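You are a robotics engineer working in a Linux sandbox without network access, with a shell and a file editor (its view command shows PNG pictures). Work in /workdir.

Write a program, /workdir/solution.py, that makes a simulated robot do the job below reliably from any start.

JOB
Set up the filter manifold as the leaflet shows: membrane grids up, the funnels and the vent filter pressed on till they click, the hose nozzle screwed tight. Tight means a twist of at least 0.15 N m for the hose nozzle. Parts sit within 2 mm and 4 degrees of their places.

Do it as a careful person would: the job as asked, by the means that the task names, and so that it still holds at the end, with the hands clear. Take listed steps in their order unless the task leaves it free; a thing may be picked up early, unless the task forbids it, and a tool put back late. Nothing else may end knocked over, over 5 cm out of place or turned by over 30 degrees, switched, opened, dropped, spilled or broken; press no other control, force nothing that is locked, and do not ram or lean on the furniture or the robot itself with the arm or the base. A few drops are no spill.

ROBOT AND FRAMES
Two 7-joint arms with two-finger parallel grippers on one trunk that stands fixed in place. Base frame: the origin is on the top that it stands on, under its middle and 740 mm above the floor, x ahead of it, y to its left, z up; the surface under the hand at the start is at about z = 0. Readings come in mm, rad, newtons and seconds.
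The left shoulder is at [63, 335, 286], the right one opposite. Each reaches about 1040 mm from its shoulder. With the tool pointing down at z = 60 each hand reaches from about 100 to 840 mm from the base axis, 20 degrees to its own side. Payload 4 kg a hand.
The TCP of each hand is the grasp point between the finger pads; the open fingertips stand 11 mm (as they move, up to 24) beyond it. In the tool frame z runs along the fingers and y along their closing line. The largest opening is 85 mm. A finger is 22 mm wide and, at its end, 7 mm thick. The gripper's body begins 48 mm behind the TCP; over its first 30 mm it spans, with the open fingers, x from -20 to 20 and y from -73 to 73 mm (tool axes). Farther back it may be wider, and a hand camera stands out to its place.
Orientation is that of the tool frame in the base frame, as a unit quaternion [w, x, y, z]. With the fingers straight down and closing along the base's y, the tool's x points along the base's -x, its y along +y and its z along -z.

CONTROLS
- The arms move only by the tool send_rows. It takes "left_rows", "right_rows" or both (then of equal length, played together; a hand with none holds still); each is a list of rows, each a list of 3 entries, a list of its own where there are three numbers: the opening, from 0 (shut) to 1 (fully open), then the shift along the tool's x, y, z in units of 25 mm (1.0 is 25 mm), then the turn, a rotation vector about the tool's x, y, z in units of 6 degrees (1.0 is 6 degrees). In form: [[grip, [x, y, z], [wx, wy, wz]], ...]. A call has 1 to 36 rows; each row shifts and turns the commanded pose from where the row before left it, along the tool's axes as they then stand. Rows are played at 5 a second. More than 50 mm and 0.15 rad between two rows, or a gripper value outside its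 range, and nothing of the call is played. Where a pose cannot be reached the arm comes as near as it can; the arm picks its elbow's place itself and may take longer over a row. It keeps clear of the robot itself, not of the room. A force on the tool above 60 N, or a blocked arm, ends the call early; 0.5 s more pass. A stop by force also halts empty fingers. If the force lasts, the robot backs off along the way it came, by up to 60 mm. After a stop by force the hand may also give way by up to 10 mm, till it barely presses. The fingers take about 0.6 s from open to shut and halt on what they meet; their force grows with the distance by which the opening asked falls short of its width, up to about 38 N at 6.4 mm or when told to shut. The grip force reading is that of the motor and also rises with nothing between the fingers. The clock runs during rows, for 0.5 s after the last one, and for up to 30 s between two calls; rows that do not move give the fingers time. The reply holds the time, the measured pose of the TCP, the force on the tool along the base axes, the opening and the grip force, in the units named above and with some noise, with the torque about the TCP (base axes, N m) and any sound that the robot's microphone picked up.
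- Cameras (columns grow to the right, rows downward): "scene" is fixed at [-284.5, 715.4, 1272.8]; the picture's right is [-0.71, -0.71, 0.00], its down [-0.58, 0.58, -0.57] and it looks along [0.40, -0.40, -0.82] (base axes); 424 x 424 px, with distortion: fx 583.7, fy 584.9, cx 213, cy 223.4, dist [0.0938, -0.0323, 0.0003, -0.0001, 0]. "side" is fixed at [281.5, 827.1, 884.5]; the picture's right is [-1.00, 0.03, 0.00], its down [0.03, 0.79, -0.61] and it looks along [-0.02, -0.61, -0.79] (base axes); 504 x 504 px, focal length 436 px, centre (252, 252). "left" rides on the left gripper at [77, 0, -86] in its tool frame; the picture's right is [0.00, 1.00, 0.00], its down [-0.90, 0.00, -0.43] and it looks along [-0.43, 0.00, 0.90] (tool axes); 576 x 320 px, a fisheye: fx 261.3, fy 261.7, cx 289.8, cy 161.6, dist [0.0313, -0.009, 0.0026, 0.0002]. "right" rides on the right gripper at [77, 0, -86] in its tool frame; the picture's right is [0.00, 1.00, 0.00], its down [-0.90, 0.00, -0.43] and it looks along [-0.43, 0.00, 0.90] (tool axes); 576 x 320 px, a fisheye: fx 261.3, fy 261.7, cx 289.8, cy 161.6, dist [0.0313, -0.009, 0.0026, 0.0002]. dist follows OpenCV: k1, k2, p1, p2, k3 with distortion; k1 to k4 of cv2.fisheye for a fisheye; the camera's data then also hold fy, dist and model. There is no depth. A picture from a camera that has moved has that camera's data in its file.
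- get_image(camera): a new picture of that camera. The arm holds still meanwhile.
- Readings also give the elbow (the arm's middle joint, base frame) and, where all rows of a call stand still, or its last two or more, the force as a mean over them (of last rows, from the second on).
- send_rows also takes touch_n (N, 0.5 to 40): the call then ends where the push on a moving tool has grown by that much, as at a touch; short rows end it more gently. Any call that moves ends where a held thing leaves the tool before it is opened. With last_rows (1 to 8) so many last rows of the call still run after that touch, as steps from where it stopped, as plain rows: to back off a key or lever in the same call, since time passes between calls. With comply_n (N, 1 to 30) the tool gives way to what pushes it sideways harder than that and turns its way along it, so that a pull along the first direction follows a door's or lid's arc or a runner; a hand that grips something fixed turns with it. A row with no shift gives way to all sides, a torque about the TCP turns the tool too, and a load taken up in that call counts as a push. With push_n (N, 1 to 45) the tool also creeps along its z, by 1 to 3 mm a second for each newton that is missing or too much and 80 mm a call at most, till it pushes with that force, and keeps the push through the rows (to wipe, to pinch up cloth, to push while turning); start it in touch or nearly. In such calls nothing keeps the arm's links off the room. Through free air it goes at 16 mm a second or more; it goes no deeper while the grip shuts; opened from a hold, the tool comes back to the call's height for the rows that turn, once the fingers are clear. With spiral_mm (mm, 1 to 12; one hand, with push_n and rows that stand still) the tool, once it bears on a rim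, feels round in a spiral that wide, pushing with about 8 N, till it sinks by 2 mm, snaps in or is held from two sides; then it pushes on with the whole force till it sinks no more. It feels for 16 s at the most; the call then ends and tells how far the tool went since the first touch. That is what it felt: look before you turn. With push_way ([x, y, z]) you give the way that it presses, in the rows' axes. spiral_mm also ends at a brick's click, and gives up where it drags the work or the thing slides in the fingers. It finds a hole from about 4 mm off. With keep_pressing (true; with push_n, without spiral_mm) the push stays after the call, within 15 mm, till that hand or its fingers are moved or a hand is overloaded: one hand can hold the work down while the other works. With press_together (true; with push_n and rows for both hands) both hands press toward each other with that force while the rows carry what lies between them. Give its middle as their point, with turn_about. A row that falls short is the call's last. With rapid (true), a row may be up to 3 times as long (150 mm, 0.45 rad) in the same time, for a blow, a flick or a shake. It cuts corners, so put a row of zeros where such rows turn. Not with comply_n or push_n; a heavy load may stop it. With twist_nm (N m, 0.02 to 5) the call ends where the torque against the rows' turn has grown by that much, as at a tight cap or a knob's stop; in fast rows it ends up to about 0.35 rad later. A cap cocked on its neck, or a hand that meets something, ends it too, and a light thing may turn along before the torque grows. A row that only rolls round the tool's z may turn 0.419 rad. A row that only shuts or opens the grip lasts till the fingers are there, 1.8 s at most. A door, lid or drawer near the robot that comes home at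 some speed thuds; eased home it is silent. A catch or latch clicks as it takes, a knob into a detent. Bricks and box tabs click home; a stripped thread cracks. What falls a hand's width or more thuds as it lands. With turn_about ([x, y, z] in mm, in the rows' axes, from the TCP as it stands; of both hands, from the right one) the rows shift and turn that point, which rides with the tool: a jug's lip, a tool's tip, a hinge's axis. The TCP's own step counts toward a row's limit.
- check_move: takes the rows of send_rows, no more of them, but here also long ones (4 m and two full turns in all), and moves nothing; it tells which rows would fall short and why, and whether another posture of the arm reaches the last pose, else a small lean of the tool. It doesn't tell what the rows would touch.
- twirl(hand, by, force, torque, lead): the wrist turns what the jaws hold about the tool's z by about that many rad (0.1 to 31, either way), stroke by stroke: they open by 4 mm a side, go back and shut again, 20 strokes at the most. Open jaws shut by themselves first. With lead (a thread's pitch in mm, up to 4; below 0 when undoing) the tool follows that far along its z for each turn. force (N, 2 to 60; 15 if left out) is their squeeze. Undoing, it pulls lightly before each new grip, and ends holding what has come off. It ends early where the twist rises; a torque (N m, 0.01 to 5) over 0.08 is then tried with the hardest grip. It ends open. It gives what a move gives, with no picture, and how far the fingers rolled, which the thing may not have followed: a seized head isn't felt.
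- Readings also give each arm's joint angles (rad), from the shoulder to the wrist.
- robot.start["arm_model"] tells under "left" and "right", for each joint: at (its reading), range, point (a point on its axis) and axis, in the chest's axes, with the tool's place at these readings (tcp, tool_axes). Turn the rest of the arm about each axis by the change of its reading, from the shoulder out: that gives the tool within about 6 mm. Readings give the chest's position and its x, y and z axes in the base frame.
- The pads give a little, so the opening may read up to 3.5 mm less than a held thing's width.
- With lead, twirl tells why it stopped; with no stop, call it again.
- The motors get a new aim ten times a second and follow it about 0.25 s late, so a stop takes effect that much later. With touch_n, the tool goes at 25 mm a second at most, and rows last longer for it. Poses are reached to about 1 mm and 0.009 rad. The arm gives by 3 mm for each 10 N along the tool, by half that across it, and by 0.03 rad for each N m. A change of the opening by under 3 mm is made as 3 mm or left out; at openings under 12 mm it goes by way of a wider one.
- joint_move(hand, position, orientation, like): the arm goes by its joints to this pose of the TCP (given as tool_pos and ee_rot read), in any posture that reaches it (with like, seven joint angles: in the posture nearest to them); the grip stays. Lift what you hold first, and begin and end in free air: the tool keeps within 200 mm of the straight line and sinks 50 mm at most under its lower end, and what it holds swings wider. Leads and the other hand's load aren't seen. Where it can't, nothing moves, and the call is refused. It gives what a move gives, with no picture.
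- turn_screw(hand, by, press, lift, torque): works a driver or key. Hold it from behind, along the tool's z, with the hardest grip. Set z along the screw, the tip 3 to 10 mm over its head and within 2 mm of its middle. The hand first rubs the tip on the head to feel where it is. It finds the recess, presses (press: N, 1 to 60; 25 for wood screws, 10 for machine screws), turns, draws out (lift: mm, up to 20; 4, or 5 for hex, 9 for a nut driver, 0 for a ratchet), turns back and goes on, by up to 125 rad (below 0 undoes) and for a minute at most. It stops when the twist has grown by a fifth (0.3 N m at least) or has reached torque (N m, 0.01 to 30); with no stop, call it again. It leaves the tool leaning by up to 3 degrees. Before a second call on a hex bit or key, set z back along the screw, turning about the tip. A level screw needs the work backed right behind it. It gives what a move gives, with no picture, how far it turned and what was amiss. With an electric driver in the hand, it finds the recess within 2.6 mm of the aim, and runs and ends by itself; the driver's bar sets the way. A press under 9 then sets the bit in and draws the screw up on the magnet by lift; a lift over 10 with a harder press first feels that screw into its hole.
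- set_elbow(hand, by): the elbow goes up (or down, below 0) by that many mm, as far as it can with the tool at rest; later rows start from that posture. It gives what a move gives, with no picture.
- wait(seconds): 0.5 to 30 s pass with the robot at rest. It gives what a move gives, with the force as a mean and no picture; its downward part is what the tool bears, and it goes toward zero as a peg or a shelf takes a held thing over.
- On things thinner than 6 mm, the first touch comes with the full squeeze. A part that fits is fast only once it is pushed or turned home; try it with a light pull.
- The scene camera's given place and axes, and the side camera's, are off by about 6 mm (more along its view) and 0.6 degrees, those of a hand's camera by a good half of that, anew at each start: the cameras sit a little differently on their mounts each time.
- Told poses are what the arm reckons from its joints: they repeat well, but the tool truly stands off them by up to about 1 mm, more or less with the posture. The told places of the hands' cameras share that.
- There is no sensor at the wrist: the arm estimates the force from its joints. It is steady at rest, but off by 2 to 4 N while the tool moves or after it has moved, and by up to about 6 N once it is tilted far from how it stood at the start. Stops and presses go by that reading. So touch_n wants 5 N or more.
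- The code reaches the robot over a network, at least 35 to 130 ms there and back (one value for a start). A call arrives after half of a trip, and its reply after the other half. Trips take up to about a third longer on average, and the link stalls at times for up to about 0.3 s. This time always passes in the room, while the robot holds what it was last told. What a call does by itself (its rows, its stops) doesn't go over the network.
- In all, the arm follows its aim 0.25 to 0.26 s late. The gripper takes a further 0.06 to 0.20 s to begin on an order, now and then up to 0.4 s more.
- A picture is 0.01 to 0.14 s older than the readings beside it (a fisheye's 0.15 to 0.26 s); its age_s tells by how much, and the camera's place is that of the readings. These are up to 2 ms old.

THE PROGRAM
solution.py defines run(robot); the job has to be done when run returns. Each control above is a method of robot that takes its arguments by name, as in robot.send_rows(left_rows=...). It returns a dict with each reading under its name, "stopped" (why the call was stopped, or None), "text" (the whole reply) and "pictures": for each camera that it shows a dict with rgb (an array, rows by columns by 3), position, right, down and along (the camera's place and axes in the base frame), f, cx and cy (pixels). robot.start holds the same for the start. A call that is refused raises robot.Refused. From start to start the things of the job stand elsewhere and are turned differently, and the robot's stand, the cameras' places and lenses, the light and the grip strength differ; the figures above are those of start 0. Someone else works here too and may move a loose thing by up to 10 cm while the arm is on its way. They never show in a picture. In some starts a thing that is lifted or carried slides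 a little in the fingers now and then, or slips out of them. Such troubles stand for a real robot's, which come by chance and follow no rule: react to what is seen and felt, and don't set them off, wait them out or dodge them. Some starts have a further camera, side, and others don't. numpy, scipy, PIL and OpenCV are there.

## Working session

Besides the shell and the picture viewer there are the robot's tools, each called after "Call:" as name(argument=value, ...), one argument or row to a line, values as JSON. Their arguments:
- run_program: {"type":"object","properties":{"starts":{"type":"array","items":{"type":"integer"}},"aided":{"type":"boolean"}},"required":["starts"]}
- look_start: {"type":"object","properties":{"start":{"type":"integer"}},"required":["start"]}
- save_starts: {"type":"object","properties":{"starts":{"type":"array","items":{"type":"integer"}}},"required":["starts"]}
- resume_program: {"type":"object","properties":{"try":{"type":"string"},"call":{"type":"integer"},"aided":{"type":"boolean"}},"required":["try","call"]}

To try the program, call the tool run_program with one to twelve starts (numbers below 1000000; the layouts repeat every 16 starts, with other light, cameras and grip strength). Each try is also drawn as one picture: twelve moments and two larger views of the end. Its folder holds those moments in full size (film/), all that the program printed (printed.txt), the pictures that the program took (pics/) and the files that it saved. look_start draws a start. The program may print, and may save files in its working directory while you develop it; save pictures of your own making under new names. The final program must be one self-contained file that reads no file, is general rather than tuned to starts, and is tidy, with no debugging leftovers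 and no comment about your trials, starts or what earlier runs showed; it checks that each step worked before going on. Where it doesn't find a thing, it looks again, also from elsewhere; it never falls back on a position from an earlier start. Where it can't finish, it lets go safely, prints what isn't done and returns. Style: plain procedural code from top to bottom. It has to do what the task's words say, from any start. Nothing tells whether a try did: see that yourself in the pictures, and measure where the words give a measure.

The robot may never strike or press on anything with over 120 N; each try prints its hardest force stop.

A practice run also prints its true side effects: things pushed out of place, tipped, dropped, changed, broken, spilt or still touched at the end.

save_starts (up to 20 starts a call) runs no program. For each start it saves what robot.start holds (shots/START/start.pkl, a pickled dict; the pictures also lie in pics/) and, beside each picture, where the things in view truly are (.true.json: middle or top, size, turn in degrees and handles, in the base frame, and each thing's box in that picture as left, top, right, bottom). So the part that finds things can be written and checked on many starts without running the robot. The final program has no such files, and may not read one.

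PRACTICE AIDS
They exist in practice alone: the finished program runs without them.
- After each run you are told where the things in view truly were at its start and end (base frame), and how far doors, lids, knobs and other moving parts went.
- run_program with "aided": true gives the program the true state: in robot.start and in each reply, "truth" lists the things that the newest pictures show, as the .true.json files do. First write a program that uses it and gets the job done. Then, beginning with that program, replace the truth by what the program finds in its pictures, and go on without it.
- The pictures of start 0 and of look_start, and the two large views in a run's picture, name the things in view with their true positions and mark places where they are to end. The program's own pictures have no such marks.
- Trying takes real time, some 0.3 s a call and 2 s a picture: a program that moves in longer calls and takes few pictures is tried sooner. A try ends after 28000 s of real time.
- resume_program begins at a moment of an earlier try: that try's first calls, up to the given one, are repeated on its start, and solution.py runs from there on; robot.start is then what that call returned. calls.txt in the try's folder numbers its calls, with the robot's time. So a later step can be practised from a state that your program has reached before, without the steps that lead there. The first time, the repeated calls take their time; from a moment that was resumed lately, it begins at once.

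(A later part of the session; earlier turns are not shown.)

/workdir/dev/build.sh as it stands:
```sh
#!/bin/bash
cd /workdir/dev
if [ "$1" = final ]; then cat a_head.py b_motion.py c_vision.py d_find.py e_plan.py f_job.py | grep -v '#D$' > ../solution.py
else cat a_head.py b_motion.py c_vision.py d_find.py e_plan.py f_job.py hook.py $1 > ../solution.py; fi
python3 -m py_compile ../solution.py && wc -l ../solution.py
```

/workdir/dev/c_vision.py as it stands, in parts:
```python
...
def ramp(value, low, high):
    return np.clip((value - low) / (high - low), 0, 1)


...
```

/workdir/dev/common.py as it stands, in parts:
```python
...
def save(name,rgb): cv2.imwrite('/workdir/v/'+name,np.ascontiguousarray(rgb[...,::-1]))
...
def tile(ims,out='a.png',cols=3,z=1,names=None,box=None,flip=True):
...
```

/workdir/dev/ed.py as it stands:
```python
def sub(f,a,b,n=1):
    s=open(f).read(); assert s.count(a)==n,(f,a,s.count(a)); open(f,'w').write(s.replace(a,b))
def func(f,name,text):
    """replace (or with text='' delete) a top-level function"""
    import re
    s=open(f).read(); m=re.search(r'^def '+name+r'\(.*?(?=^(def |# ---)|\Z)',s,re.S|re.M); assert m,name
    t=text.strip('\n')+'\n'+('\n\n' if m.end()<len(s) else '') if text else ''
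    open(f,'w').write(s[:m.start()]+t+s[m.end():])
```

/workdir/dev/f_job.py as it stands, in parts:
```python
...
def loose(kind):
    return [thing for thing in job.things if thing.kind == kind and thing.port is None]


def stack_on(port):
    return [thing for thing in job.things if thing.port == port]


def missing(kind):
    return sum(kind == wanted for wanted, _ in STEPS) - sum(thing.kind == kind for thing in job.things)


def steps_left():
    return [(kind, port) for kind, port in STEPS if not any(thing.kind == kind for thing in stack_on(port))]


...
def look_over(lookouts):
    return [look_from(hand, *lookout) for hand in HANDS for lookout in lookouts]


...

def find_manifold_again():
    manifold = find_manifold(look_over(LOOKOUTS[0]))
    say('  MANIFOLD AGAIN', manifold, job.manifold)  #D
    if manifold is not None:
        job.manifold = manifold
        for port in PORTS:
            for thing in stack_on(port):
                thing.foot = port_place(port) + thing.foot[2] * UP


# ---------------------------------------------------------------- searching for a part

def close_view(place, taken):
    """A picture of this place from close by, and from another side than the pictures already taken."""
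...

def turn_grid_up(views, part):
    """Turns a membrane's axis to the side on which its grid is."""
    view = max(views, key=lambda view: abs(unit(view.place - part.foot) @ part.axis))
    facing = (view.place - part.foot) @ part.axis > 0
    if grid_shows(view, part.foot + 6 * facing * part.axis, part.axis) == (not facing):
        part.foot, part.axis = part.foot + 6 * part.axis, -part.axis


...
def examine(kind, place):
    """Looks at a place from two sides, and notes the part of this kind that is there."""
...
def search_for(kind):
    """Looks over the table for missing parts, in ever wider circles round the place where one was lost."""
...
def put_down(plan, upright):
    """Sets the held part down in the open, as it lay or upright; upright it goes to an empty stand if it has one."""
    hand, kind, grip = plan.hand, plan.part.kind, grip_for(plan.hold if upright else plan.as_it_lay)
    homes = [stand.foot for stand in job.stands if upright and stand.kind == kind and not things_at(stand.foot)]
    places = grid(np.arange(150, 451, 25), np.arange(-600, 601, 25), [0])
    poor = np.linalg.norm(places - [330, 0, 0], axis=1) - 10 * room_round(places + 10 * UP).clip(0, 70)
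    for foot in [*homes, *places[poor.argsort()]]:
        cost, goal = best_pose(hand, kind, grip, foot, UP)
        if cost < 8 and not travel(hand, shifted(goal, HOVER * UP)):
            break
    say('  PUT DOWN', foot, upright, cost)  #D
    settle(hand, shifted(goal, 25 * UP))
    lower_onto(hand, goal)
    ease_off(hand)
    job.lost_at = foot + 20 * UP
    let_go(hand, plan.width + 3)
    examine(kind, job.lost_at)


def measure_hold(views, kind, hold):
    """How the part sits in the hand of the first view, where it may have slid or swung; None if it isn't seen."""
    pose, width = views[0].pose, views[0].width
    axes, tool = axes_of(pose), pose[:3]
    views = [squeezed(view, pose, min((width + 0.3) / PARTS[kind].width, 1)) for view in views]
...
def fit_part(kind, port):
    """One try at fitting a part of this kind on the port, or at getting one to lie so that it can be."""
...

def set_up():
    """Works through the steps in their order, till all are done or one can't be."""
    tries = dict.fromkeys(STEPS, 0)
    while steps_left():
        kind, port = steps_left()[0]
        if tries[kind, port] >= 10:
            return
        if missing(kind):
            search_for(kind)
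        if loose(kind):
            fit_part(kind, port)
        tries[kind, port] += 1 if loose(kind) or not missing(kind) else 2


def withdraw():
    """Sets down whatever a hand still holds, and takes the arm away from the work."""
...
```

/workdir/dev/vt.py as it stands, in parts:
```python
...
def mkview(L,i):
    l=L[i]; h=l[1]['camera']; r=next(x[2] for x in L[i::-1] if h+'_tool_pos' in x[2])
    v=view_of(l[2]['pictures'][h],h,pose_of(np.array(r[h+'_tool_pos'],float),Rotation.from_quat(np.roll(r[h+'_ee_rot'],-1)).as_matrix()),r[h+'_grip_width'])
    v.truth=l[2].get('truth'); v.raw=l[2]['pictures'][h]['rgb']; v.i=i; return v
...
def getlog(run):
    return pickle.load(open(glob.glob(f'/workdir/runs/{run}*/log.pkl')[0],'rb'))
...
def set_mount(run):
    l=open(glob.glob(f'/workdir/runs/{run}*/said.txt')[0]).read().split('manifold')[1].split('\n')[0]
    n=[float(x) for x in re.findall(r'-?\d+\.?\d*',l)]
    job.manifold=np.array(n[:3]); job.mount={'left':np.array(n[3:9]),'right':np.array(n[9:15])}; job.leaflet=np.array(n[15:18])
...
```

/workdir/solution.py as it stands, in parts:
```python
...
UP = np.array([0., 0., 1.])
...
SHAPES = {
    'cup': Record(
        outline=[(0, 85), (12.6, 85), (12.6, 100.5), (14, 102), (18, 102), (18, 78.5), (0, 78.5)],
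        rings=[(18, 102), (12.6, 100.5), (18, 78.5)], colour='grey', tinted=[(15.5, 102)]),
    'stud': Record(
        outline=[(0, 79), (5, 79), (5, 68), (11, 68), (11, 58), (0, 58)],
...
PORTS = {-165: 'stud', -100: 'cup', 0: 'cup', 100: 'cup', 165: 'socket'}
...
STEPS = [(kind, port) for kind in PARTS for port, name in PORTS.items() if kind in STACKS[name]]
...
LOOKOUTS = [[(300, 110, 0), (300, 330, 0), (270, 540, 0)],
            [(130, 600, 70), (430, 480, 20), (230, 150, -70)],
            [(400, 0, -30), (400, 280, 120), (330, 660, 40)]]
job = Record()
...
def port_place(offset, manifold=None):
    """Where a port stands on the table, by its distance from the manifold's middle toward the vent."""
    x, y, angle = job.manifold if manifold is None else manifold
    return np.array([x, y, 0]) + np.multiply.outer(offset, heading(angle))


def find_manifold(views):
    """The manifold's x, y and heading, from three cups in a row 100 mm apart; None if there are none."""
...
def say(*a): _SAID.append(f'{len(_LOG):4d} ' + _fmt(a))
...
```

```bash
cat > /tmp/e30.py <<'EOF'
from ed import *
f='f_job.py'
func(f,'find_manifold_again','''
def find_manifold_again():
    """Follows the manifold if it has been moved. It is known by its cups, so they have to be bare."""
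    if any(thing.kind == 'bung' and thing.port is not None for thing in job.things):
        return
    manifold = find_manifold(look_over(LOOKOUTS[0]))
    say('  MANIFOLD AGAIN', manifold, job.manifold)  #D
    if manifold is not None and 5 < np.linalg.norm((manifold - job.manifold) * [1, 1, 2]) < 150:
        job.manifold = manifold
        for port in PORTS:
            for thing in stack_on(port):
                thing.foot = port_place(port) + thing.foot[2] * UP
''')
func(f,'set_up','''
def set_up():
    """Works through the steps in their order, till all are done or one can't be."""
    tries = dict.fromkeys(STEPS, 0)
    while steps_left():
        kind, port = steps_left()[0]
        if tries[kind, port] >= 16:
            return
        tries[kind, port] += 1
        if missing(kind):
            search_for(kind)
            tries[kind, port] += 4 * missing(kind)
        else:
            fit_part(kind, port)
''')
sub(f,'''def turn_grid_up(views, part):''','''def note_other_way_up(part):
    part.foot, part.axis = part.foot + np.max(SHAPES[part.kind].outline, 0)[1] * part.axis, -part.axis


def turn_grid_up(views, part):''')
sub(f,'''        part.foot, part.axis = part.foot + 6 * part.axis, -part.axis
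''','''        note_other_way_up(part)
''')
sub(f,'''        examine(kind, job.lost_at)


def review_port''','''        examine(kind, job.lost_at)
    for part in loose(kind) if kind == 'vent filter' else ():
        if part.axis[2] > 0.9:  # its two ends look alike, but only one of them clicks
            note_other_way_up(part)


def review_port''')
EOF
cd /workdir/dev && PYTHONPATH=. python3 /tmp/e30.py && ./build.sh final && grep -n "say(" ../solution.py | head
```

```text
1521 ../solution.py
```

Call:
run_program(
  starts=[52,53,54],
)

```text
start 52: the program ran to its end; ended at 976 s after 561 calls; force stops 0; side effects: none; picture: runs/018_start52/film.png
truly, at the start (base frame, mm): steel manifold middle [205.0, 11.0, 51.0], turned -102.0 degrees; rubber bung middle [157.0, 303.0, 15.0], turned -86.0 degrees; rubber bung middle [261.0, 332.0, 15.0], turned -102.0 degrees; rubber bung middle [258.0, 428.0, 15.0], turned -92.0 degrees; filter base middle [355.0, 398.0, 28.0], turned -97.0 degrees; filter base middle [347.0, 334.0, 28.0], turned -97.0 degrees; filter base middle [340.0, 269.0, 28.0], turned -97.0 degrees; membrane disc middle [349.0, -281.0, 25.0], turned -98.0 degrees; membrane disc middle [340.0, -346.0, 25.0], turned -98.0 degrees; membrane disc middle [331.0, -410.0, 25.0], turned -98.0 degrees; filter funnel middle [162.0, -280.0, 34.0], turned -87.0 degrees; filter funnel middle [256.0, -342.0, 34.0], turned -89.0 degrees; filter funnel middle [236.0, -419.0, 34.0], turned -88.0 degrees; vent filter middle [258.0, 506.0, 28.0], turned -63.0 degrees; hose nozzle middle [346.0, -180.0, 21.0], turned -77.0 degrees; leaflet middle [530.0, -27.0, 133.0], turned -101.0 degrees
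truly, at the end (base frame, mm): steel manifold middle [205.0, 11.0, 51.0], turned -102.0 degrees; rubber bung middle [225.0, 109.0, 101.0], turned -86.0 degrees; rubber bung middle [205.0, 12.0, 101.0], turned -105.0 degrees; rubber bung middle [184.0, -86.0, 101.0], turned -122.0 degrees; filter base middle [184.0, -86.0, 111.0], turned 38.0 degrees; filter base middle [205.0, 12.0, 111.0], turned -157.0 degrees; filter base middle [225.0, 108.0, 111.0], turned -79.0 degrees; membrane disc middle [184.0, -86.0, 134.0], turned -158.0 degrees; membrane disc middle [205.0, 11.0, 134.0], turned -127.0 degrees; membrane disc middle [225.0, 108.0, 134.0], turned -96.0 degrees; filter funnel middle [225.0, 108.0, 161.0], turned -102.0 degrees; filter funnel middle [205.0, 12.0, 161.0], turned -73.0 degrees; filter funnel middle [184.0, -86.0, 161.0], turned -28.0 degrees; vent filter middle [239.0, 173.0, 86.0], turned 177.0 degrees; hose nozzle middle [171.0, -150.0, 89.0], turned -152.0 degrees; vent block middle [259.0, 505.0, 9.0], turned -63.0 degrees

start 53: the program ran to its end; ended at 1956 s after 964 calls; force stops 0; side effects: none; picture: runs/018_start53/film.png
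truly, at the start (base frame, mm): steel manifold middle [198.0, 162.0, 51.0], turned -94.0 degrees; rubber bung middle [181.0, 414.0, 15.0], turned -101.0 degrees; rubber bung middle [77.0, 493.0, 15.0], turned -75.0 degrees; rubber bung middle [178.0, 528.0, 15.0], turned -54.0 degrees; filter base middle [346.0, 591.0, 28.0], turned -118.0 degrees; filter base middle [316.0, 534.0, 28.0], turned -118.0 degrees; filter base middle [285.0, 476.0, 28.0], turned -118.0 degrees; membrane disc middle [304.0, -122.0, 25.0], turned -86.0 degrees; membrane disc middle [309.0, -187.0, 25.0], turned -86.0 degrees; membrane disc middle [314.0, -252.0, 25.0], turned -86.0 degrees; filter funnel middle [85.0, -105.0, 34.0], turned -71.0 degrees; filter funnel middle [216.0, -172.0, 34.0], turned -106.0 degrees; filter funnel middle [71.0, -222.0, 34.0], turned -70.0 degrees; vent filter middle [102.0, 583.0, 28.0], turned -98.0 degrees; hose nozzle middle [307.0, -38.0, 21.0], turned -60.0 degrees; leaflet middle [508.0, 148.0, 133.0], turned -91.0 degrees
truly, at the end (base frame, mm): steel manifold middle [198.0, 162.0, 51.0], turned -94.0 degrees; rubber bung middle [204.0, 262.0, 101.0], turned 139.0 degrees; rubber bung middle [198.0, 162.0, 101.0], turned -167.0 degrees; rubber bung middle [191.0, 62.0, 101.0], turned -110.0 degrees; filter base middle [190.0, 63.0, 111.0], turned 60.0 degrees; filter base middle [204.0, 262.0, 111.0], turned -148.0 degrees; filter base middle [198.0, 161.0, 111.0], turned 150.0 degrees; membrane disc middle [190.0, 62.0, 134.0], turned -159.0 degrees; membrane disc middle [198.0, 162.0, 134.0], turned -28.0 degrees; membrane disc middle [204.0, 261.0, 134.0], turned -11.0 degrees; filter funnel middle [198.0, 161.0, 122.0], turned -88.0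 degrees; filter funnel middle [190.0, 63.0, 161.0], turned 45.0 degrees; filter funnel middle [71.0, -222.0, 34.0], turned -70.0 degrees; vent filter middle [209.0, 327.0, 86.0], turned -54.0 degrees; hose nozzle middle [187.0, -3.0, 89.0], turned -26.0 degrees; vent block middle [102.0, 583.0, 9.0], turned -98.0 degrees
Not done: the funnel on the port at 0 mm from the middle of the manifold.
Not done: the funnel on the port at 100 mm from the middle of the manifold.

start 54: the program ran to its end; ended at 1017 s after 561 calls; force stops 0; side effects: none; picture: runs/018_start54/film.png
truly, at the start (base frame, mm): steel manifold middle [207.0, 102.0, 51.0], turned -98.0 degrees; rubber bung middle [214.0, 360.0, 15.0], turned -86.0 degrees; rubber bung middle [152.0, 396.0, 15.0], turned -93.0 degrees; rubber bung middle [216.0, 540.0, 15.0], turned -93.0 degrees; filter base middle [341.0, 529.0, 28.0], turned -73.0 degrees; filter base middle [360.0, 467.0, 28.0], turned -73.0 degrees; filter base middle [380.0, 405.0, 28.0], turned -73.0 degrees; membrane disc middle [329.0, -202.0, 25.0], turned -97.0 degrees; membrane disc middle [321.0, -267.0, 25.0], turned -97.0 degrees; membrane disc middle [313.0, -331.0, 25.0], turned -97.0 degrees; filter funnel middle [221.0, -157.0, 34.0], turned -93.0 degrees; filter funnel middle [121.0, -194.0, 34.0], turned -60.0 degrees; filter funnel middle [199.0, -329.0, 34.0], turned -65.0 degrees; vent filter middle [156.0, 560.0, 28.0], turned -93.0 degrees; hose nozzle middle [346.0, -135.0, 21.0], turned -94.0 degrees; leaflet middle [540.0, -1.0, 133.0], turned -90.0 degrees
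truly, at the end (base frame, mm): steel manifold middle [208.0, 102.0, 51.0], turned -98.0 degrees; rubber bung middle [208.0, 102.0, 101.0], turned -111.0 degrees; rubber bung middle [221.0, 201.0, 101.0], turned -80.0 degrees; rubber bung middle [194.0, 3.0, 101.0], turned -102.0 degrees; filter base middle [221.0, 202.0, 111.0], turned -120.0 degrees; filter base middle [208.0, 102.0, 111.0], turned -149.0 degrees; filter base middle [193.0, 4.0, 111.0], turned 67.0 degrees; membrane disc middle [193.0, 4.0, 134.0], turned -151.0 degrees; membrane disc middle [209.0, 103.0, 134.0], turned -143.0 degrees; membrane disc middle [221.0, 202.0, 134.0], turned -114.0 degrees; filter funnel middle [193.0, 4.0, 161.0], turned 44.0 degrees; filter funnel middle [208.0, 102.0, 161.0], turned 150.0 degrees; filter funnel middle [221.0, 202.0, 161.0], turned -79.0 degrees; vent filter middle [230.0, 265.0, 86.0], turned -154.0 degrees; hose nozzle middle [185.0, -62.0, 89.0], turned -34.0 degrees; vent block middle [156.0, 560.0, 9.0], turned -93.0 degrees
```

View /workdir/runs/018_start53/film.png

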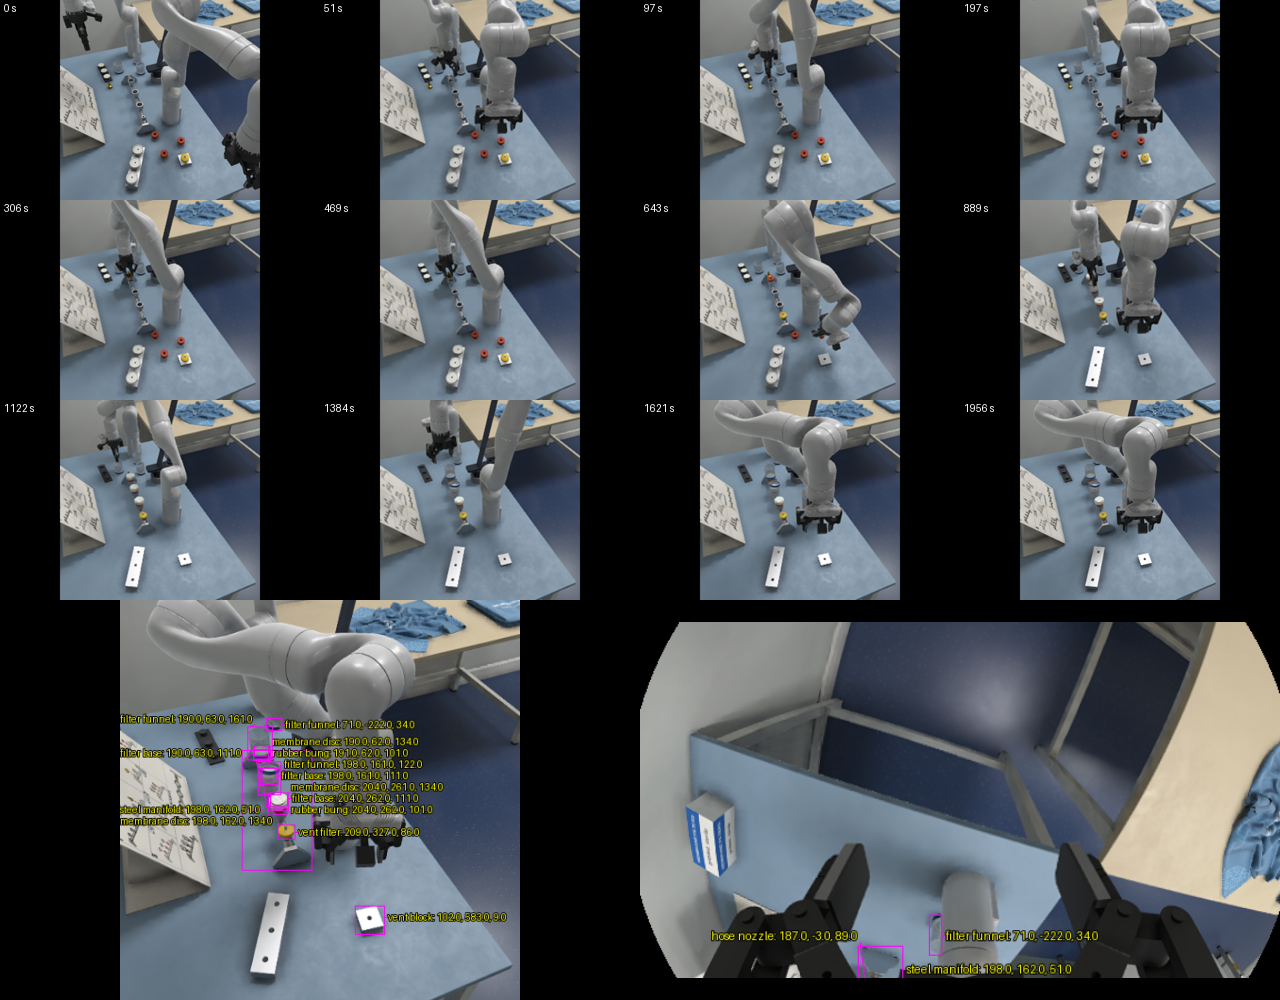

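```bash
cd /workdir/runs/018_start53; ls; ls pics | wc -l; cat printed.txt | head -20; wc -l calls.txt; grep -n -i -E "left the|snap|click|thud|stopp" calls.txt | cut -c1-200 | head -40; sed -n 500,520p calls.txt | cut -c1-220
```

```text
calls.txt
film
film.png
pics
printed.txt
solution.py
288
Not done: the funnel on the port at 0 mm from the middle of the manifold.
Not done: the funnel on the port at 100 mm from the middle of the manifold.
958 calls.txt
500 910.8 s send_rows
501 913.8 s send_rows
502 918.9 s send_rows
503 919.9 s send_rows
504 920.0 s get_image
505 921.5 s send_rows
506 922.9 s send_rows
507 923.9 s send_rows
508 926.1 s send_rows
509 927.5 s send_rows
510 929.5 s send_rows
511 929.6 s get_image
512 935.8 s send_rows
513 936.8 s send_rows
514 938.0 s send_rows
515 942.9 s joint_move
516 948.5 s send_rows
517 949.5 s send_rows
518 949.6 s get_image
519 952.4 s send_rows
520 953.4 s send_rows
```

```bash
cd /workdir/runs/018_start53; ls pics | head -5; ls pics | grep png | sed -n 55,100p | tr '\n' ' '; awk '$1>=498 && $1<=700' calls.txt | grep -v send_rows | tr '\n' ';'
```

```text
000_left.json
000_left.png
000_right.json
000_right.png
000_scene.json
477_left.png 480_left.png 492_left.png 503_left.png 509_right.png 518_right.png 524_right.png 527_right.png 534_right.png 544_right.png 547_right.png 554_right.png 561_right.png 569_left.png 572_left.png 575_left.png 580_left.png 583_left.png 588_left.png 592_left.png 595_left.png 598_left.png 604_right.png 608_right.png 611_right.png 620_left.png 634_left.png 639_left.png 644_left.png 653_left.png 682_left.png 698_left.png 699_right.png 710_right.png 763_right.png 766_right.png 771_left.png 775_left.png 778_left.png 783_left.png 786_left.png 797_right.png 800_right.png 804_right.png 807_right.png 810_right.png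 504 920.0 s get_image;511 929.6 s get_image;515 942.9 s joint_move;518 949.6 s get_image;521 953.5 s get_image;524 956.5 s get_image;526 970.5 s joint_move;529 973.7 s get_image;532 979.4 s get_image;536 1005.7 s get_image;538 1011.8 s set_elbow;540 1012.9 s get_image;543 1015.6 s get_image;546 1020.1 s get_image;548 1026.2 s set_elbow;552 1032.5 s get_image;555 1066.6 s get_image;558 1074.2 s get_image;563 1100.9 s joint_move;565 1108.6 s set_elbow;567 1110.8 s get_image;579 1130.8 s get_image;583 1140.7 s get_image;587 1156.8 s get_image;595 1174.8 s get_image;620 1210.6 s joint_move;623 1214.7 s get_image;634 1240.6 s joint_move;636 1246.6 s joint_move;638 1247.9 s get_image;639 1248.1 s get_image;646 1266.8 s joint_move;647 1272.6 s joint_move;650 1277.2 s get_image;
```

```bash
cd /workdir/runs/018_start53; python3 - <<'EOF'
from PIL import Image, ImageDraw
import glob
fs=sorted(glob.glob('pics/*.png'))
fs=[f for f in fs if 570<=int(f[5:8])<=766]
W,H=384,213
im=Image.new('RGB',(W*4,H*((len(fs)+3)//4)))
for i,f in enumerate(fs):
    t=Image.open(f).resize((W,H)); ImageDraw.Draw(t).text((3,3),f[5:],fill='yellow'); im.paste(t,(W*(i%4),H*(i//4)))
im.save('/workdir/v/a.png'); print(len(fs))
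EOF
```

```text
22
```

View /workdir/v/a.png

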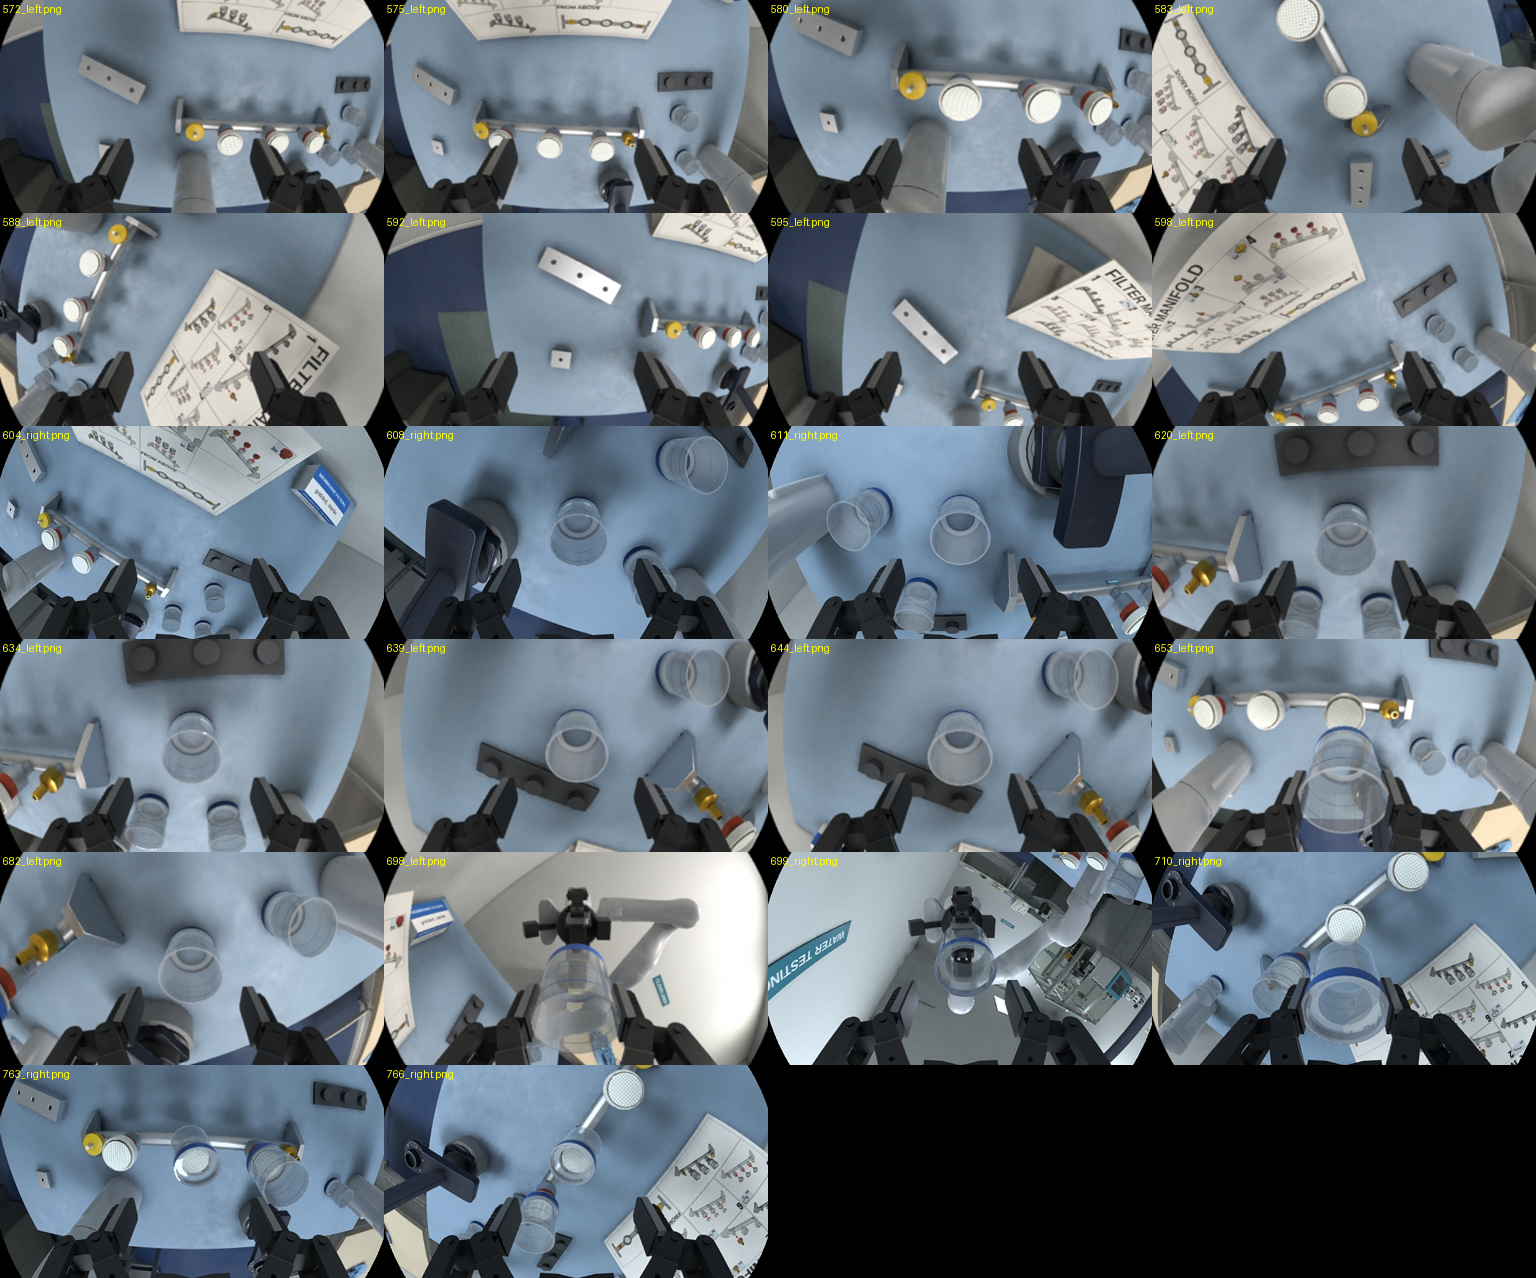

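```bash
cd /workdir/dev; cp ../solution.py /workdir/dev/old/final_018.py; ./build.sh
```

```text
1597 ../solution.py
```

Call:
run_program(
  starts=[53],
  aided=true,
)

```text
start 53: the program ran to its end; ended at 2164 s after 901 calls; force stops 0; side effects: none; picture: runs/019_start53/film.png
truly, at the start (base frame, mm): steel manifold middle [198.0, 162.0, 51.0], turned -94.0 degrees; rubber bung middle [181.0, 414.0, 15.0], turned -101.0 degrees; rubber bung middle [77.0, 493.0, 15.0], turned -75.0 degrees; rubber bung middle [178.0, 528.0, 15.0], turned -54.0 degrees; filter base middle [346.0, 591.0, 28.0], turned -118.0 degrees; filter base middle [316.0, 534.0, 28.0], turned -118.0 degrees; filter base middle [285.0, 476.0, 28.0], turned -118.0 degrees; membrane disc middle [304.0, -122.0, 25.0], turned -86.0 degrees; membrane disc middle [309.0, -187.0, 25.0], turned -86.0 degrees; membrane disc middle [314.0, -252.0, 25.0], turned -86.0 degrees; filter funnel middle [85.0, -105.0, 34.0], turned -71.0 degrees; filter funnel middle [216.0, -172.0, 34.0], turned -106.0 degrees; filter funnel middle [71.0, -222.0, 34.0], turned -70.0 degrees; vent filter middle [102.0, 583.0, 28.0], turned -98.0 degrees; hose nozzle middle [307.0, -38.0, 21.0], turned -60.0 degrees; leaflet middle [508.0, 148.0, 133.0], turned -91.0 degrees
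truly, at the end (base frame, mm): steel manifold middle [198.0, 162.0, 51.0], turned -94.0 degrees; rubber bung middle [204.0, 262.0, 101.0], turned 139.0 degrees; rubber bung middle [198.0, 161.0, 101.0], turned -164.0 degrees; filter base middle [190.0, 62.0, 111.0], turned 62.0 degrees; filter base middle [204.0, 262.0, 111.0], turned -148.0 degrees; filter base middle [198.0, 161.0, 111.0], turned 171.0 degrees; membrane disc middle [190.0, 62.0, 134.0], turned -160.0 degrees; membrane disc middle [198.0, 161.0, 134.0], turned 96.0 degrees; membrane disc middle [204.0, 262.0, 134.0], turned -76.0 degrees; filter funnel middle [190.0, 62.0, 161.0], turned 34.0 degrees; filter funnel middle [198.0, 161.0, 161.0], turned 136.0 degrees; filter funnel middle [71.0, -222.0, 34.0], turned -70.0 degrees; vent filter middle [208.0, 327.0, 86.0], turned -54.0 degrees; hose nozzle middle [187.0, -2.0, 89.0], turned 0.0 degrees; vent block middle [102.0, 583.0, 9.0], turned -98.0 degrees; drying block middle [316.0, 533.0, 13.0], turned -118.0 degrees
Not done: the funnel on the port at 100 mm from the middle of the manifold.
calls 902 pics 148 cpu 457
```

```bash
cd /workdir/runs/019_start53; head -18 said.txt | cut -c1-200; awk '$1>=490' said.txt | cut -c1-260 | grep -v -E "grid|carry " | head -90
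```

```text
  54 manifold [198.6 161.6 86.3] l[2.0 -2.1 3.9 -0.27 -0.22 0.19] r[0.77 1.6 -2.1 -0.24 -0.29 0.13] [410.0 144.0 0.00]
  54   noted bung [180.0 528.0 0.00] 0.76
  54   noted bung [182.0 414.0 0.00] 0.72
  54   noted bung [78.0 492.0 0.00] 0.68
  54   noted hose nozzle [306.0 -38.0 0.00] 0.58
  54   noted vent filter [100.0 584.0 5.0] 0.50
  54   noted membrane [314.0 -252.0 22.0] 0.97
  54   noted membrane [304.0 -122.0 22.0] 0.96
  54   noted membrane [310.0 -188.0 22.0] 0.95
  54   noted filter base [348.0 590.0 5.0] 0.72
  54   noted filter base [286.0 476.0 5.0] 0.72
  54   noted filter base [316.0 532.0 5.0] 0.70
  54   noted funnel [86.0 -106.0 0.00] 0.34
  75   noted funnel [218.0 -170.0 0.00] 0.34
  97 hose nozzle -165 direct left 0.00 [306.0 -38.0 26.4 -135.0 0.00 -0.00] 0.00 t 196.1
 103   sight hose nozzle [308.1 -38.4 -0.05] [2.1 -0.40 -0.05] 0.78 err [1.1 -0.40 -0.10] tilt 0 0
 106   shut 27.5 39.1 [1.9 -0.60 0.30]
 107   carry 125
 491   hold [-0.43 0.24 -0.03] [-0.12 -0.21 0.00] 0.86 0.80 40.0 err [-0.70 0.30 -0.80] tilt 0 2
 491   support filter base [-1.9 1.1 0.01] 0.92
 499   lowered [-0.32 -0.36 -0.96 0.11 0.00 0.13] [0.00 -0.20 1.0] True False
 502   seat [-0.56 0.10 -0.20] 0.73 0.89 err [-0.20 0.40 -0.20] tilt 1 0
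 516   likely 34 [420.0 120.0 28.0] 0.15 err [119.4 367.4 134.0] tilt 0 0
 524   examine funnel [420.0 120.0 27.8] [400.2 114.3 44.7] [0.97 -0.01 0.23] 0.30 err [217.2 285.8 18.7] tilt 77 0
 531   examine funnel [205.1 261.4 137.0] [224.3 274.0 184.7] [-0.23 -0.11 -0.97] 0.34 err [131.4 375.2 117.9] tilt 165 0
 531 funnel -100 direct left 0.00 [86.0 -106.0 62.0 -105.0 0.00 -0.00] 0.00 t 983.5
 534   sight funnel [85.7 -105.6 0.01] [-0.27 0.44 0.01] 0.67 err [0.70 -0.60 0.00] tilt 0 0
 541   shut 56.4 38.9 [1.3 2.6 3.6]
 545   hold [1.1 0.11 0.05] [-0.10 0.77 0.00] 0.62 0.64 56.4 err [1.4 -1.2 0.10] tilt 0 1
 545   support filter base [-1.5 -0.66 -0.01] 0.66
 548   lowered [0.97 0.10 -0.14 -0.23 0.19 0.02] [1.5 -0.10 2.4] True False
 555   pressed 7 19.2 True
 559 funnel 0 direct left 0.00 [218.0 -170.0 62.0 0.00 0.00 -0.00] 0.08 t 1044.5
 562   sight funnel [216.3 -172.7 -0.01] [-1.7 -2.7 -0.01] 0.40 err [0.30 -0.70 -0.00] tilt 0 0
 568   shut 54.3 38.8 [1.1 1.4 1.3]
 572   hold [0.54 -0.98 -2.3] [0.23 -0.23 -0.00] 0.55 0.56 54.3 err [-0.00 -2.1 2.3] tilt 0 0
 572   support filter base [2.7 0.73 -0.01] 0.65
 575   lowered [0.39 -0.68 7.0 0.00 0.08 -0.11] [-1.3 -1.6 0.40] True False
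 576   lowered [0.29 -0.28 7.0 0.00 0.24 -0.07] [0.90 2.6 2.4] True False
 577   spiral [-1.1 -6.7 2.0 1.1 -1.2 -0.95] [-0.10 3.7 3.6] False
 583   pressed 6 23.3 True
 587 funnel 100 pass right 195.0 -24.0 [220.6 269.6 174.3 68.9 4.2 10.6] 8.2 t 1104.3
 595   sight funnel [217.4 263.9 184.7] [-6.9 -10.1 0.00] 0.43 err [11.7 98.7 -9.1] tilt 165 0
 595 funnel 100 pass left 195.0 8.0 [213.2 259.7 174.5 57.6 1.9 7.4] 1.6 t 1128.7
 602   sight funnel [214.0 262.1 184.7] [-3.4 -1.9 0.00] 0.52 err [8.5 96.5 -9.1] tilt 165 0
 608   shut 0.00 30.0 [1.1 0.40 1.9]
 608   NOT PICKED None None [-0.07 -0.17 -0.44 -0.12 -0.33 0.03] [-27 -1 -55 136 3 52 -87]
 616   examine funnel [206.8 257.7 153.3] [222.8 273.6 180.0] [-0.23 -0.10 -0.97] 0.31 err [17.0 109.2 -13.9] tilt 166 0
 625   likely 33 [420.0 120.0 28.0] 0.16 [292.0 474.0 28.0] 0.16 err [8.8 96.7 26.3] tilt 0 0
 631   examine funnel [420.0 120.0 27.8] [400.2 114.4 45.0] [0.97 -0.01 0.24] 0.30 err [235.2 -47.0 -107.9] tilt 76 0
 637   examine funnel [292.0 474.0 27.8] [326.1 468.7 59.7] [-0.87 0.46 -0.18] 0.27 err [98.6 323.5 -107.6] tilt 101 0
 643   examine funnel [205.1 261.4 137.0] [205.4 267.0 152.8] [0.17 0.22 -0.96] 0.34 err [13.2 113.4 -40.8] tilt 164 0
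 643 funnel 100 pass right 180.0 -8.0 [207.2 269.4 142.3 67.5 15.5 -4.3] 11.5 t 1257.3
 651   sight funnel [210.5 260.1 152.8] [5.1 -6.9 -0.01] 0.21 err [18.4 106.5 -40.8] tilt 164 0
 665   likely 36 [402.0 104.0 28.0] 0.16 [292.0 474.0 28.0] 0.16 err [18.1 106.1 -5.4] tilt 0 0
 671   examine funnel [402.0 104.0 27.8] [448.2 107.2 46.3] [-0.96 -0.02 0.27] 0.15 err [217.5 -54.6 -105.5] tilt 74 0
 677   examine funnel [292.0 474.0 27.8] [326.0 468.6 59.6] [-0.87 0.46 -0.19] 0.28 err [98.5 323.3 -107.7] tilt 101 0
 683   examine funnel [205.1 261.4 137.0] [205.7 267.0 152.3] [0.18 0.19 -0.96] 0.37 err [13.8 112.6 -41.5] tilt 165 0
 683 funnel 100 pass right 180.0 -8.0 [207.6 269.1 141.7 62.9 14.8 -4.1] 11.5 t 1388.8
 691   sight funnel [213.1 262.2 152.3] [7.4 -4.8 0.01] 0.20 err [21.1 107.9 -41.5] tilt 165 0
 705   likely 36 [292.0 474.0 28.0] 0.16 [402.0 104.0 28.0] 0.16 err [20.8 107.6 -6.1] tilt 0 0
 711   examine funnel [292.0 474.0 27.8] [326.4 468.5 59.2] [-0.87 0.46 -0.18] 0.27 err [99.0 323.2 -108.1] tilt 101 0
 717   examine funnel [402.0 104.0 27.8] [387.8 84.4 36.4] [1.00 0.02 0.02] 0.14 err [231.8 23.2 -124.1] tilt 89 0
 723   examine funnel [205.1 261.4 137.0] [205.4 266.8 153.2] [0.17 0.22 -0.96] 0.35 err [13.4 113.4 -40.4] tilt 164 0
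 723 funnel 100 pass right 180.0 0.00 [207.3 269.2 142.7 67.6 15.9 -4.4] 11.5 t 1524.4
 731   sight funnel [211.5 260.9 153.2] [6.1 -5.9 -0.00] 0.19 err [19.6 107.4 -40.4] tilt 164 0
 745   likely 36 [294.0 474.0 28.0] 0.16 [402.0 106.0 28.0] 0.16 err [19.3 107.0 -4.9] tilt 0 0
 751   examine funnel [294.0 474.0 27.8] [253.3 497.6 44.4] [0.85 -0.45 -0.29] 0.27 err [84.0 321.4 -126.4] tilt 107 0
 758   examine funnel [402.0 106.0 27.8] [448.6 105.5 46.4] [-0.97 -0.02 0.26] 0.15 err [217.8 -56.3 -105.7] tilt 75 0
 764   examine funnel [205.1 261.4 137.0] [205.3 266.5 153.3] [0.17 0.22 -0.96] 0.33 err [13.0 113.2 -40.3] tilt 164 0
 764 funnel 100 pass right 180.0 -8.0 [207.1 269.0 142.8 69.0 15.6 -4.3] 12.0 t 1661.2
 772   sight funnel [211.5 260.6 153.3] [6.2 -5.9 -0.01] 0.20 err [19.2 107.2 -40.3] tilt 164 0
 786   likely 36 [402.0 106.0 28.0] 0.17 [292.0 474.0 28.0] 0.16 err [19.0 106.8 -4.9] tilt 0 0
 793   examine funnel [402.0 106.0 27.8] [448.2 106.2 46.7] [-0.96 -0.02 0.27] 0.15 err [217.4 -55.5 -105.1] tilt 74 0
 799   examine funnel [292.0 474.0 27.8] [325.9 469.1 60.3] [-0.87 0.46 -0.19] 0.28 err [98.4 323.9 -107.2] tilt 101 0
 805   examine funnel [205.1 261.4 137.0] [205.4 267.0 152.4] [0.18 0.20 -0.96] 0.37 err [13.6 112.7 -41.4] tilt 164 0
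 805 funnel 100 pass right 180.0 0.00 [207.4 269.2 141.8 62.7 15.0 -4.1] 10.8 t 1800.0
 813   sight funnel [211.4 260.6 152.4] [6.1 -6.4 0.00] 0.18 err [19.7 106.3 -41.4] tilt 164 0
 827   likely 36 [294.0 474.0 28.0] 0.16 [420.0 120.0 28.0] 0.16 [404.0 96.0 28.0] 0.15 err [19.4 106.0 -5.9] tilt 0 0
 833   examine funnel [294.0 474.0 27.8] [257.0 500.6 51.6] [0.85 -0.45 -0.28] 0.23 err [87.8 324.3 -119.0] tilt 106 0
 839   examine funnel [420.0 120.0 27.8] [399.9 114.9 45.3] [0.97 -0.02 0.22] 0.31 err [235.0 -46.9 -108.2] tilt 77 0
 845   examine funnel [404.0 96.0 27.8] [386.2 83.4 38.9] [1.00 0.00 -0.00] 0.14 err [230.2 21.4 -122.2] tilt 90 0
 851   examine funnel [205.1 261.4 137.0] [205.3 266.6 152.6] [0.18 0.23 -0.96] 0.36 err [13.3 113.3 -40.9] tilt 163 0
 851 funnel 100 pass right 180.0 0.00 [207.2 269.1 142.2 67.8 16.1 -4.4] 11.5 t 1963.0
 859   sight funnel [210.4 260.4 152.6] [5.1 -6.3 -0.01] 0.20 err [18.4 107.0 -40.9] tilt 163 0
 873   likely 36 [292.0 474.0 28.0] 0.16 [420.0 120.0 28.0] 0.16 [404.0 96.0 28.0] 0.15 err [18.1 106.7 -5.5] tilt 0 0
 879   examine funnel [292.0 474.0 27.8] [326.0 468.7 59.5] [-0.87 0.46 -0.18] 0.27 err [98.5 323.5 -107.7] tilt 101 0
 885   examine funnel [420.0 120.0 27.8] [400.2 115.1 45.0] [0.97 -0.02 0.22] 0.31 err [235.3 -46.7 -108.4] tilt 77 0
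 891   examine funnel [404.0 96.0 27.8] [380.7 113.8 45.9] [0.97 0.00 -0.24] 0.17 err [215.8 -47.1 -123.1] tilt 104 0
 897   examine funnel [205.1 261.4 137.0] [205.2 267.2 152.1] [0.19 0.19 -0.96] 0.39 err [13.6 112.8 -41.6] tilt 164 0
 897 funnel 100 pass left 135.0 8.0 [212.3 277.9 140.3 58.1 -29.7 -4.6] 10.6 t 2129.1
 900   sight funnel [219.8 273.1 152.2] [14.5 5.9 0.01] 0.12 err [28.3 118.6 -41.6] tilt 164 0
```

```bash
cd /workdir/dev; ls /workdir/runs | tr '\n' ' '; cat t23.py; cat common.py | head -40; tail -12 vt.py | cut -c1-200 | head -0; grep -n "def tile" -A6 common.py vt.py
```

```text
002_start8 003_start8 004_start8 005_start8 006_start8 007_start8 008_start9 009_start16 009_start17 009_start18 009_start19 009_start20 009_start21 009_start22 009_start23 010_start24 010_start25 010_start26 010_start27 010_start28 010_start29 010_start30 010_start31 011_start32 012_start32 013_start32 013_start41 014_start33 014_start34 014_start35 014_start36 014_start37 014_start38 014_start39 014_start40 015_start40 016_start42 016_start43 016_start44 016_start45 017_start48 017_start49 017_start50 017_start51 018_start52 018_start53 018_start54 019_start53 from vt import *
rng=np.random.default_rng(0); P=rng.uniform(-80,80,(5,6))*[1,1,1,2,1,2]; print(np.abs(pose_of(P[:,:3],axes_of(P))-P).max(), pose_of(P[0,:3],axes_of(P[0]))-P[0])
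out=[]
M.say=lambda *a: out.append(a)
for run in sys.argv[1:]:
  for d in sorted(glob.glob(f'/workdir/runs/{run}*')):
    run=d.split('/')[-1]; L=getlog(run); set_mount(run)
    V=[]
    for i,l in enumerate(L):
        if l[0]=='get_image':
            V.append(i)
            if len(V)==6: break
    V=[mkview(L,i) for i in V]
    job.things=[Record(kind=kind, foot=port_place(port), axis=UP, port=port) for port, kind in PORTS.items()]
    out.clear()
    for kind in ('bung', 'hose nozzle', 'vent filter', 'membrane', 'filter base', 'funnel'): note_parts(V,kind)
    T=truth(int(run.split('start')[1])%16)
    s=[]
    for k in PARTS:
        e=[min(np.linalg.norm(np.array(t['centre'][:2])-p.foot[:2]) for t in T if NAME.get(t['name'])==k) for p in loose(k)]
        s.append(f"{k[:3]} n{len(e)} s{min([p.score for p in loose(k)],default=0):.2f} e{max(e,default=0):.0f}")
    print(run,' | '.join(s))
import json,pickle,glob,os,numpy as np,cv2
def load(s): return pickle.load(open(f'/workdir/shots/{s}/start.pkl','rb'))
def truth(s):
    out={}
    for f in glob.glob(f'/workdir/shots/{s}/pics/*.true.json'):
        for t in json.load(open(f))['things']:
            out[(t['name'],tuple(t['centre']))]=t
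    return sorted(out.values(),key=lambda t:(t['name'],t['centre']))
def save(name,rgb): cv2.imwrite('/workdir/v/'+name,np.ascontiguousarray(rgb[...,::-1]))
def sheet(run,names,out='a.png',box=(110,320,170,410),z=2,cols=4,flip=True):
    ims=[]
    for n in names:
        d=f'/workdir/runs/{run}/' if '/' not in n else '/workdir/runs/'
        im=pickle.load(open(d+n+'.pkl','rb'))[0]['rgb'][box[0]:box[1],box[2]:box[3]]
        im=np.ascontiguousarray(cv2.resize(im[::-1,::-1] if flip else im,None,fx=z,fy=z,interpolation=cv2.INTER_CUBIC))
        cv2.putText(im,n,(5,15),0,.5,(255,255,0)); ims.append(im)
    while len(ims)%cols: ims.append(ims[0]*0)
    save(out,np.vstack([np.hstack(ims[i:i+cols]) for i in range(0,len(ims),cols)]))
def log(run):
    return pickle.load(open(glob.glob(f'/workdir/runs/{int(run):03d}_*/log.pkl')[0],'rb'))
def pics(run):
    return [(i,list(l[2]['pictures'].values())[0],l) for i,l in enumerate(log(run)) if l[0]=='get_image']
def tile(ims,out='a.png',cols=3,z=1,names=None,box=None,flip=True):
    o=[]
    for i,im in enumerate(ims):
        if box: im=im[box[0]:box[1],box[2]:box[3]]
        if im.ndim==2: im=np.stack([im]*3,-1)
        im=np.ascontiguousarray(cv2.resize(np.clip(im[::-1,::-1] if flip else im,0,255).astype(np.uint8),None,fx=z,fy=z,interpolation=cv2.INTER_CUBIC))
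        cv2.putText(im,str(names[i] if names else i),(3,13),0,.45,(255,255,0)); o.append(im)
    while len(o)%cols: o.append(o[0]*0)
    save(out,np.vstack([np.hstack(o[i:i+cols]) for i in range(0,len(o),cols)]))
def slog(s,run=None):
    return pickle.load(open(sorted(glob.glob(f'/workdir/runs/{"*" if run is None else "%03d"%run}_start{s}/log.pkl'))[-1],'rb'))
common.py:23:def tile(ims,out='a.png',cols=3,z=1,names=None,box=None,flip=True):
common.py-24-    o=[]
common.py-25-    for i,im in enumerate(ims):
common.py-26-        if box: im=im[box[0]:box[1],box[2]:box[3]]
common.py-27-        if im.ndim==2: im=np.stack([im]*3,-1)
common.py-28-        im=np.ascontiguousarray(cv2.resize(np.clip(im[::-1,::-1] if flip else im,0,255).astype(np.uint8),None,fx=z,fy=z,interpolation=cv2.INTER_CUBIC))
common.py-29-        cv2.putText(im,str(names[i] if names else i),(3,13),0,.45,(255,255,0)); o.append(im)
```

```bash
cd /workdir/dev; export OMP_NUM_THREADS=1 OPENBLAS_NUM_THREADS=1; cat > t30.py <<'EOF'
from vt import *
ims=[];names=[]
for run,k in (('019_start53',3),('019_start53',4),('016_start42',4),('014_start35',4),('017_start49',4)):
    L=getlog(run); set_mount(run)
    I=[i for i,l in enumerate(L) if l[0]=='get_image']
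    v=mkview(L,I[k]); r,g,b=np.moveaxis(v.rgb+.05,-1,0)
    ims+=[v.raw, 255*v.cues['grey'], 255*ramp(r/b,0.85,0.6)]; names+=[run,'grey','blue']
tile(ims,cols=3,names=names,flip=False,z=0.9)
EOF
python3 t30.py
```

```text
(no output)
```

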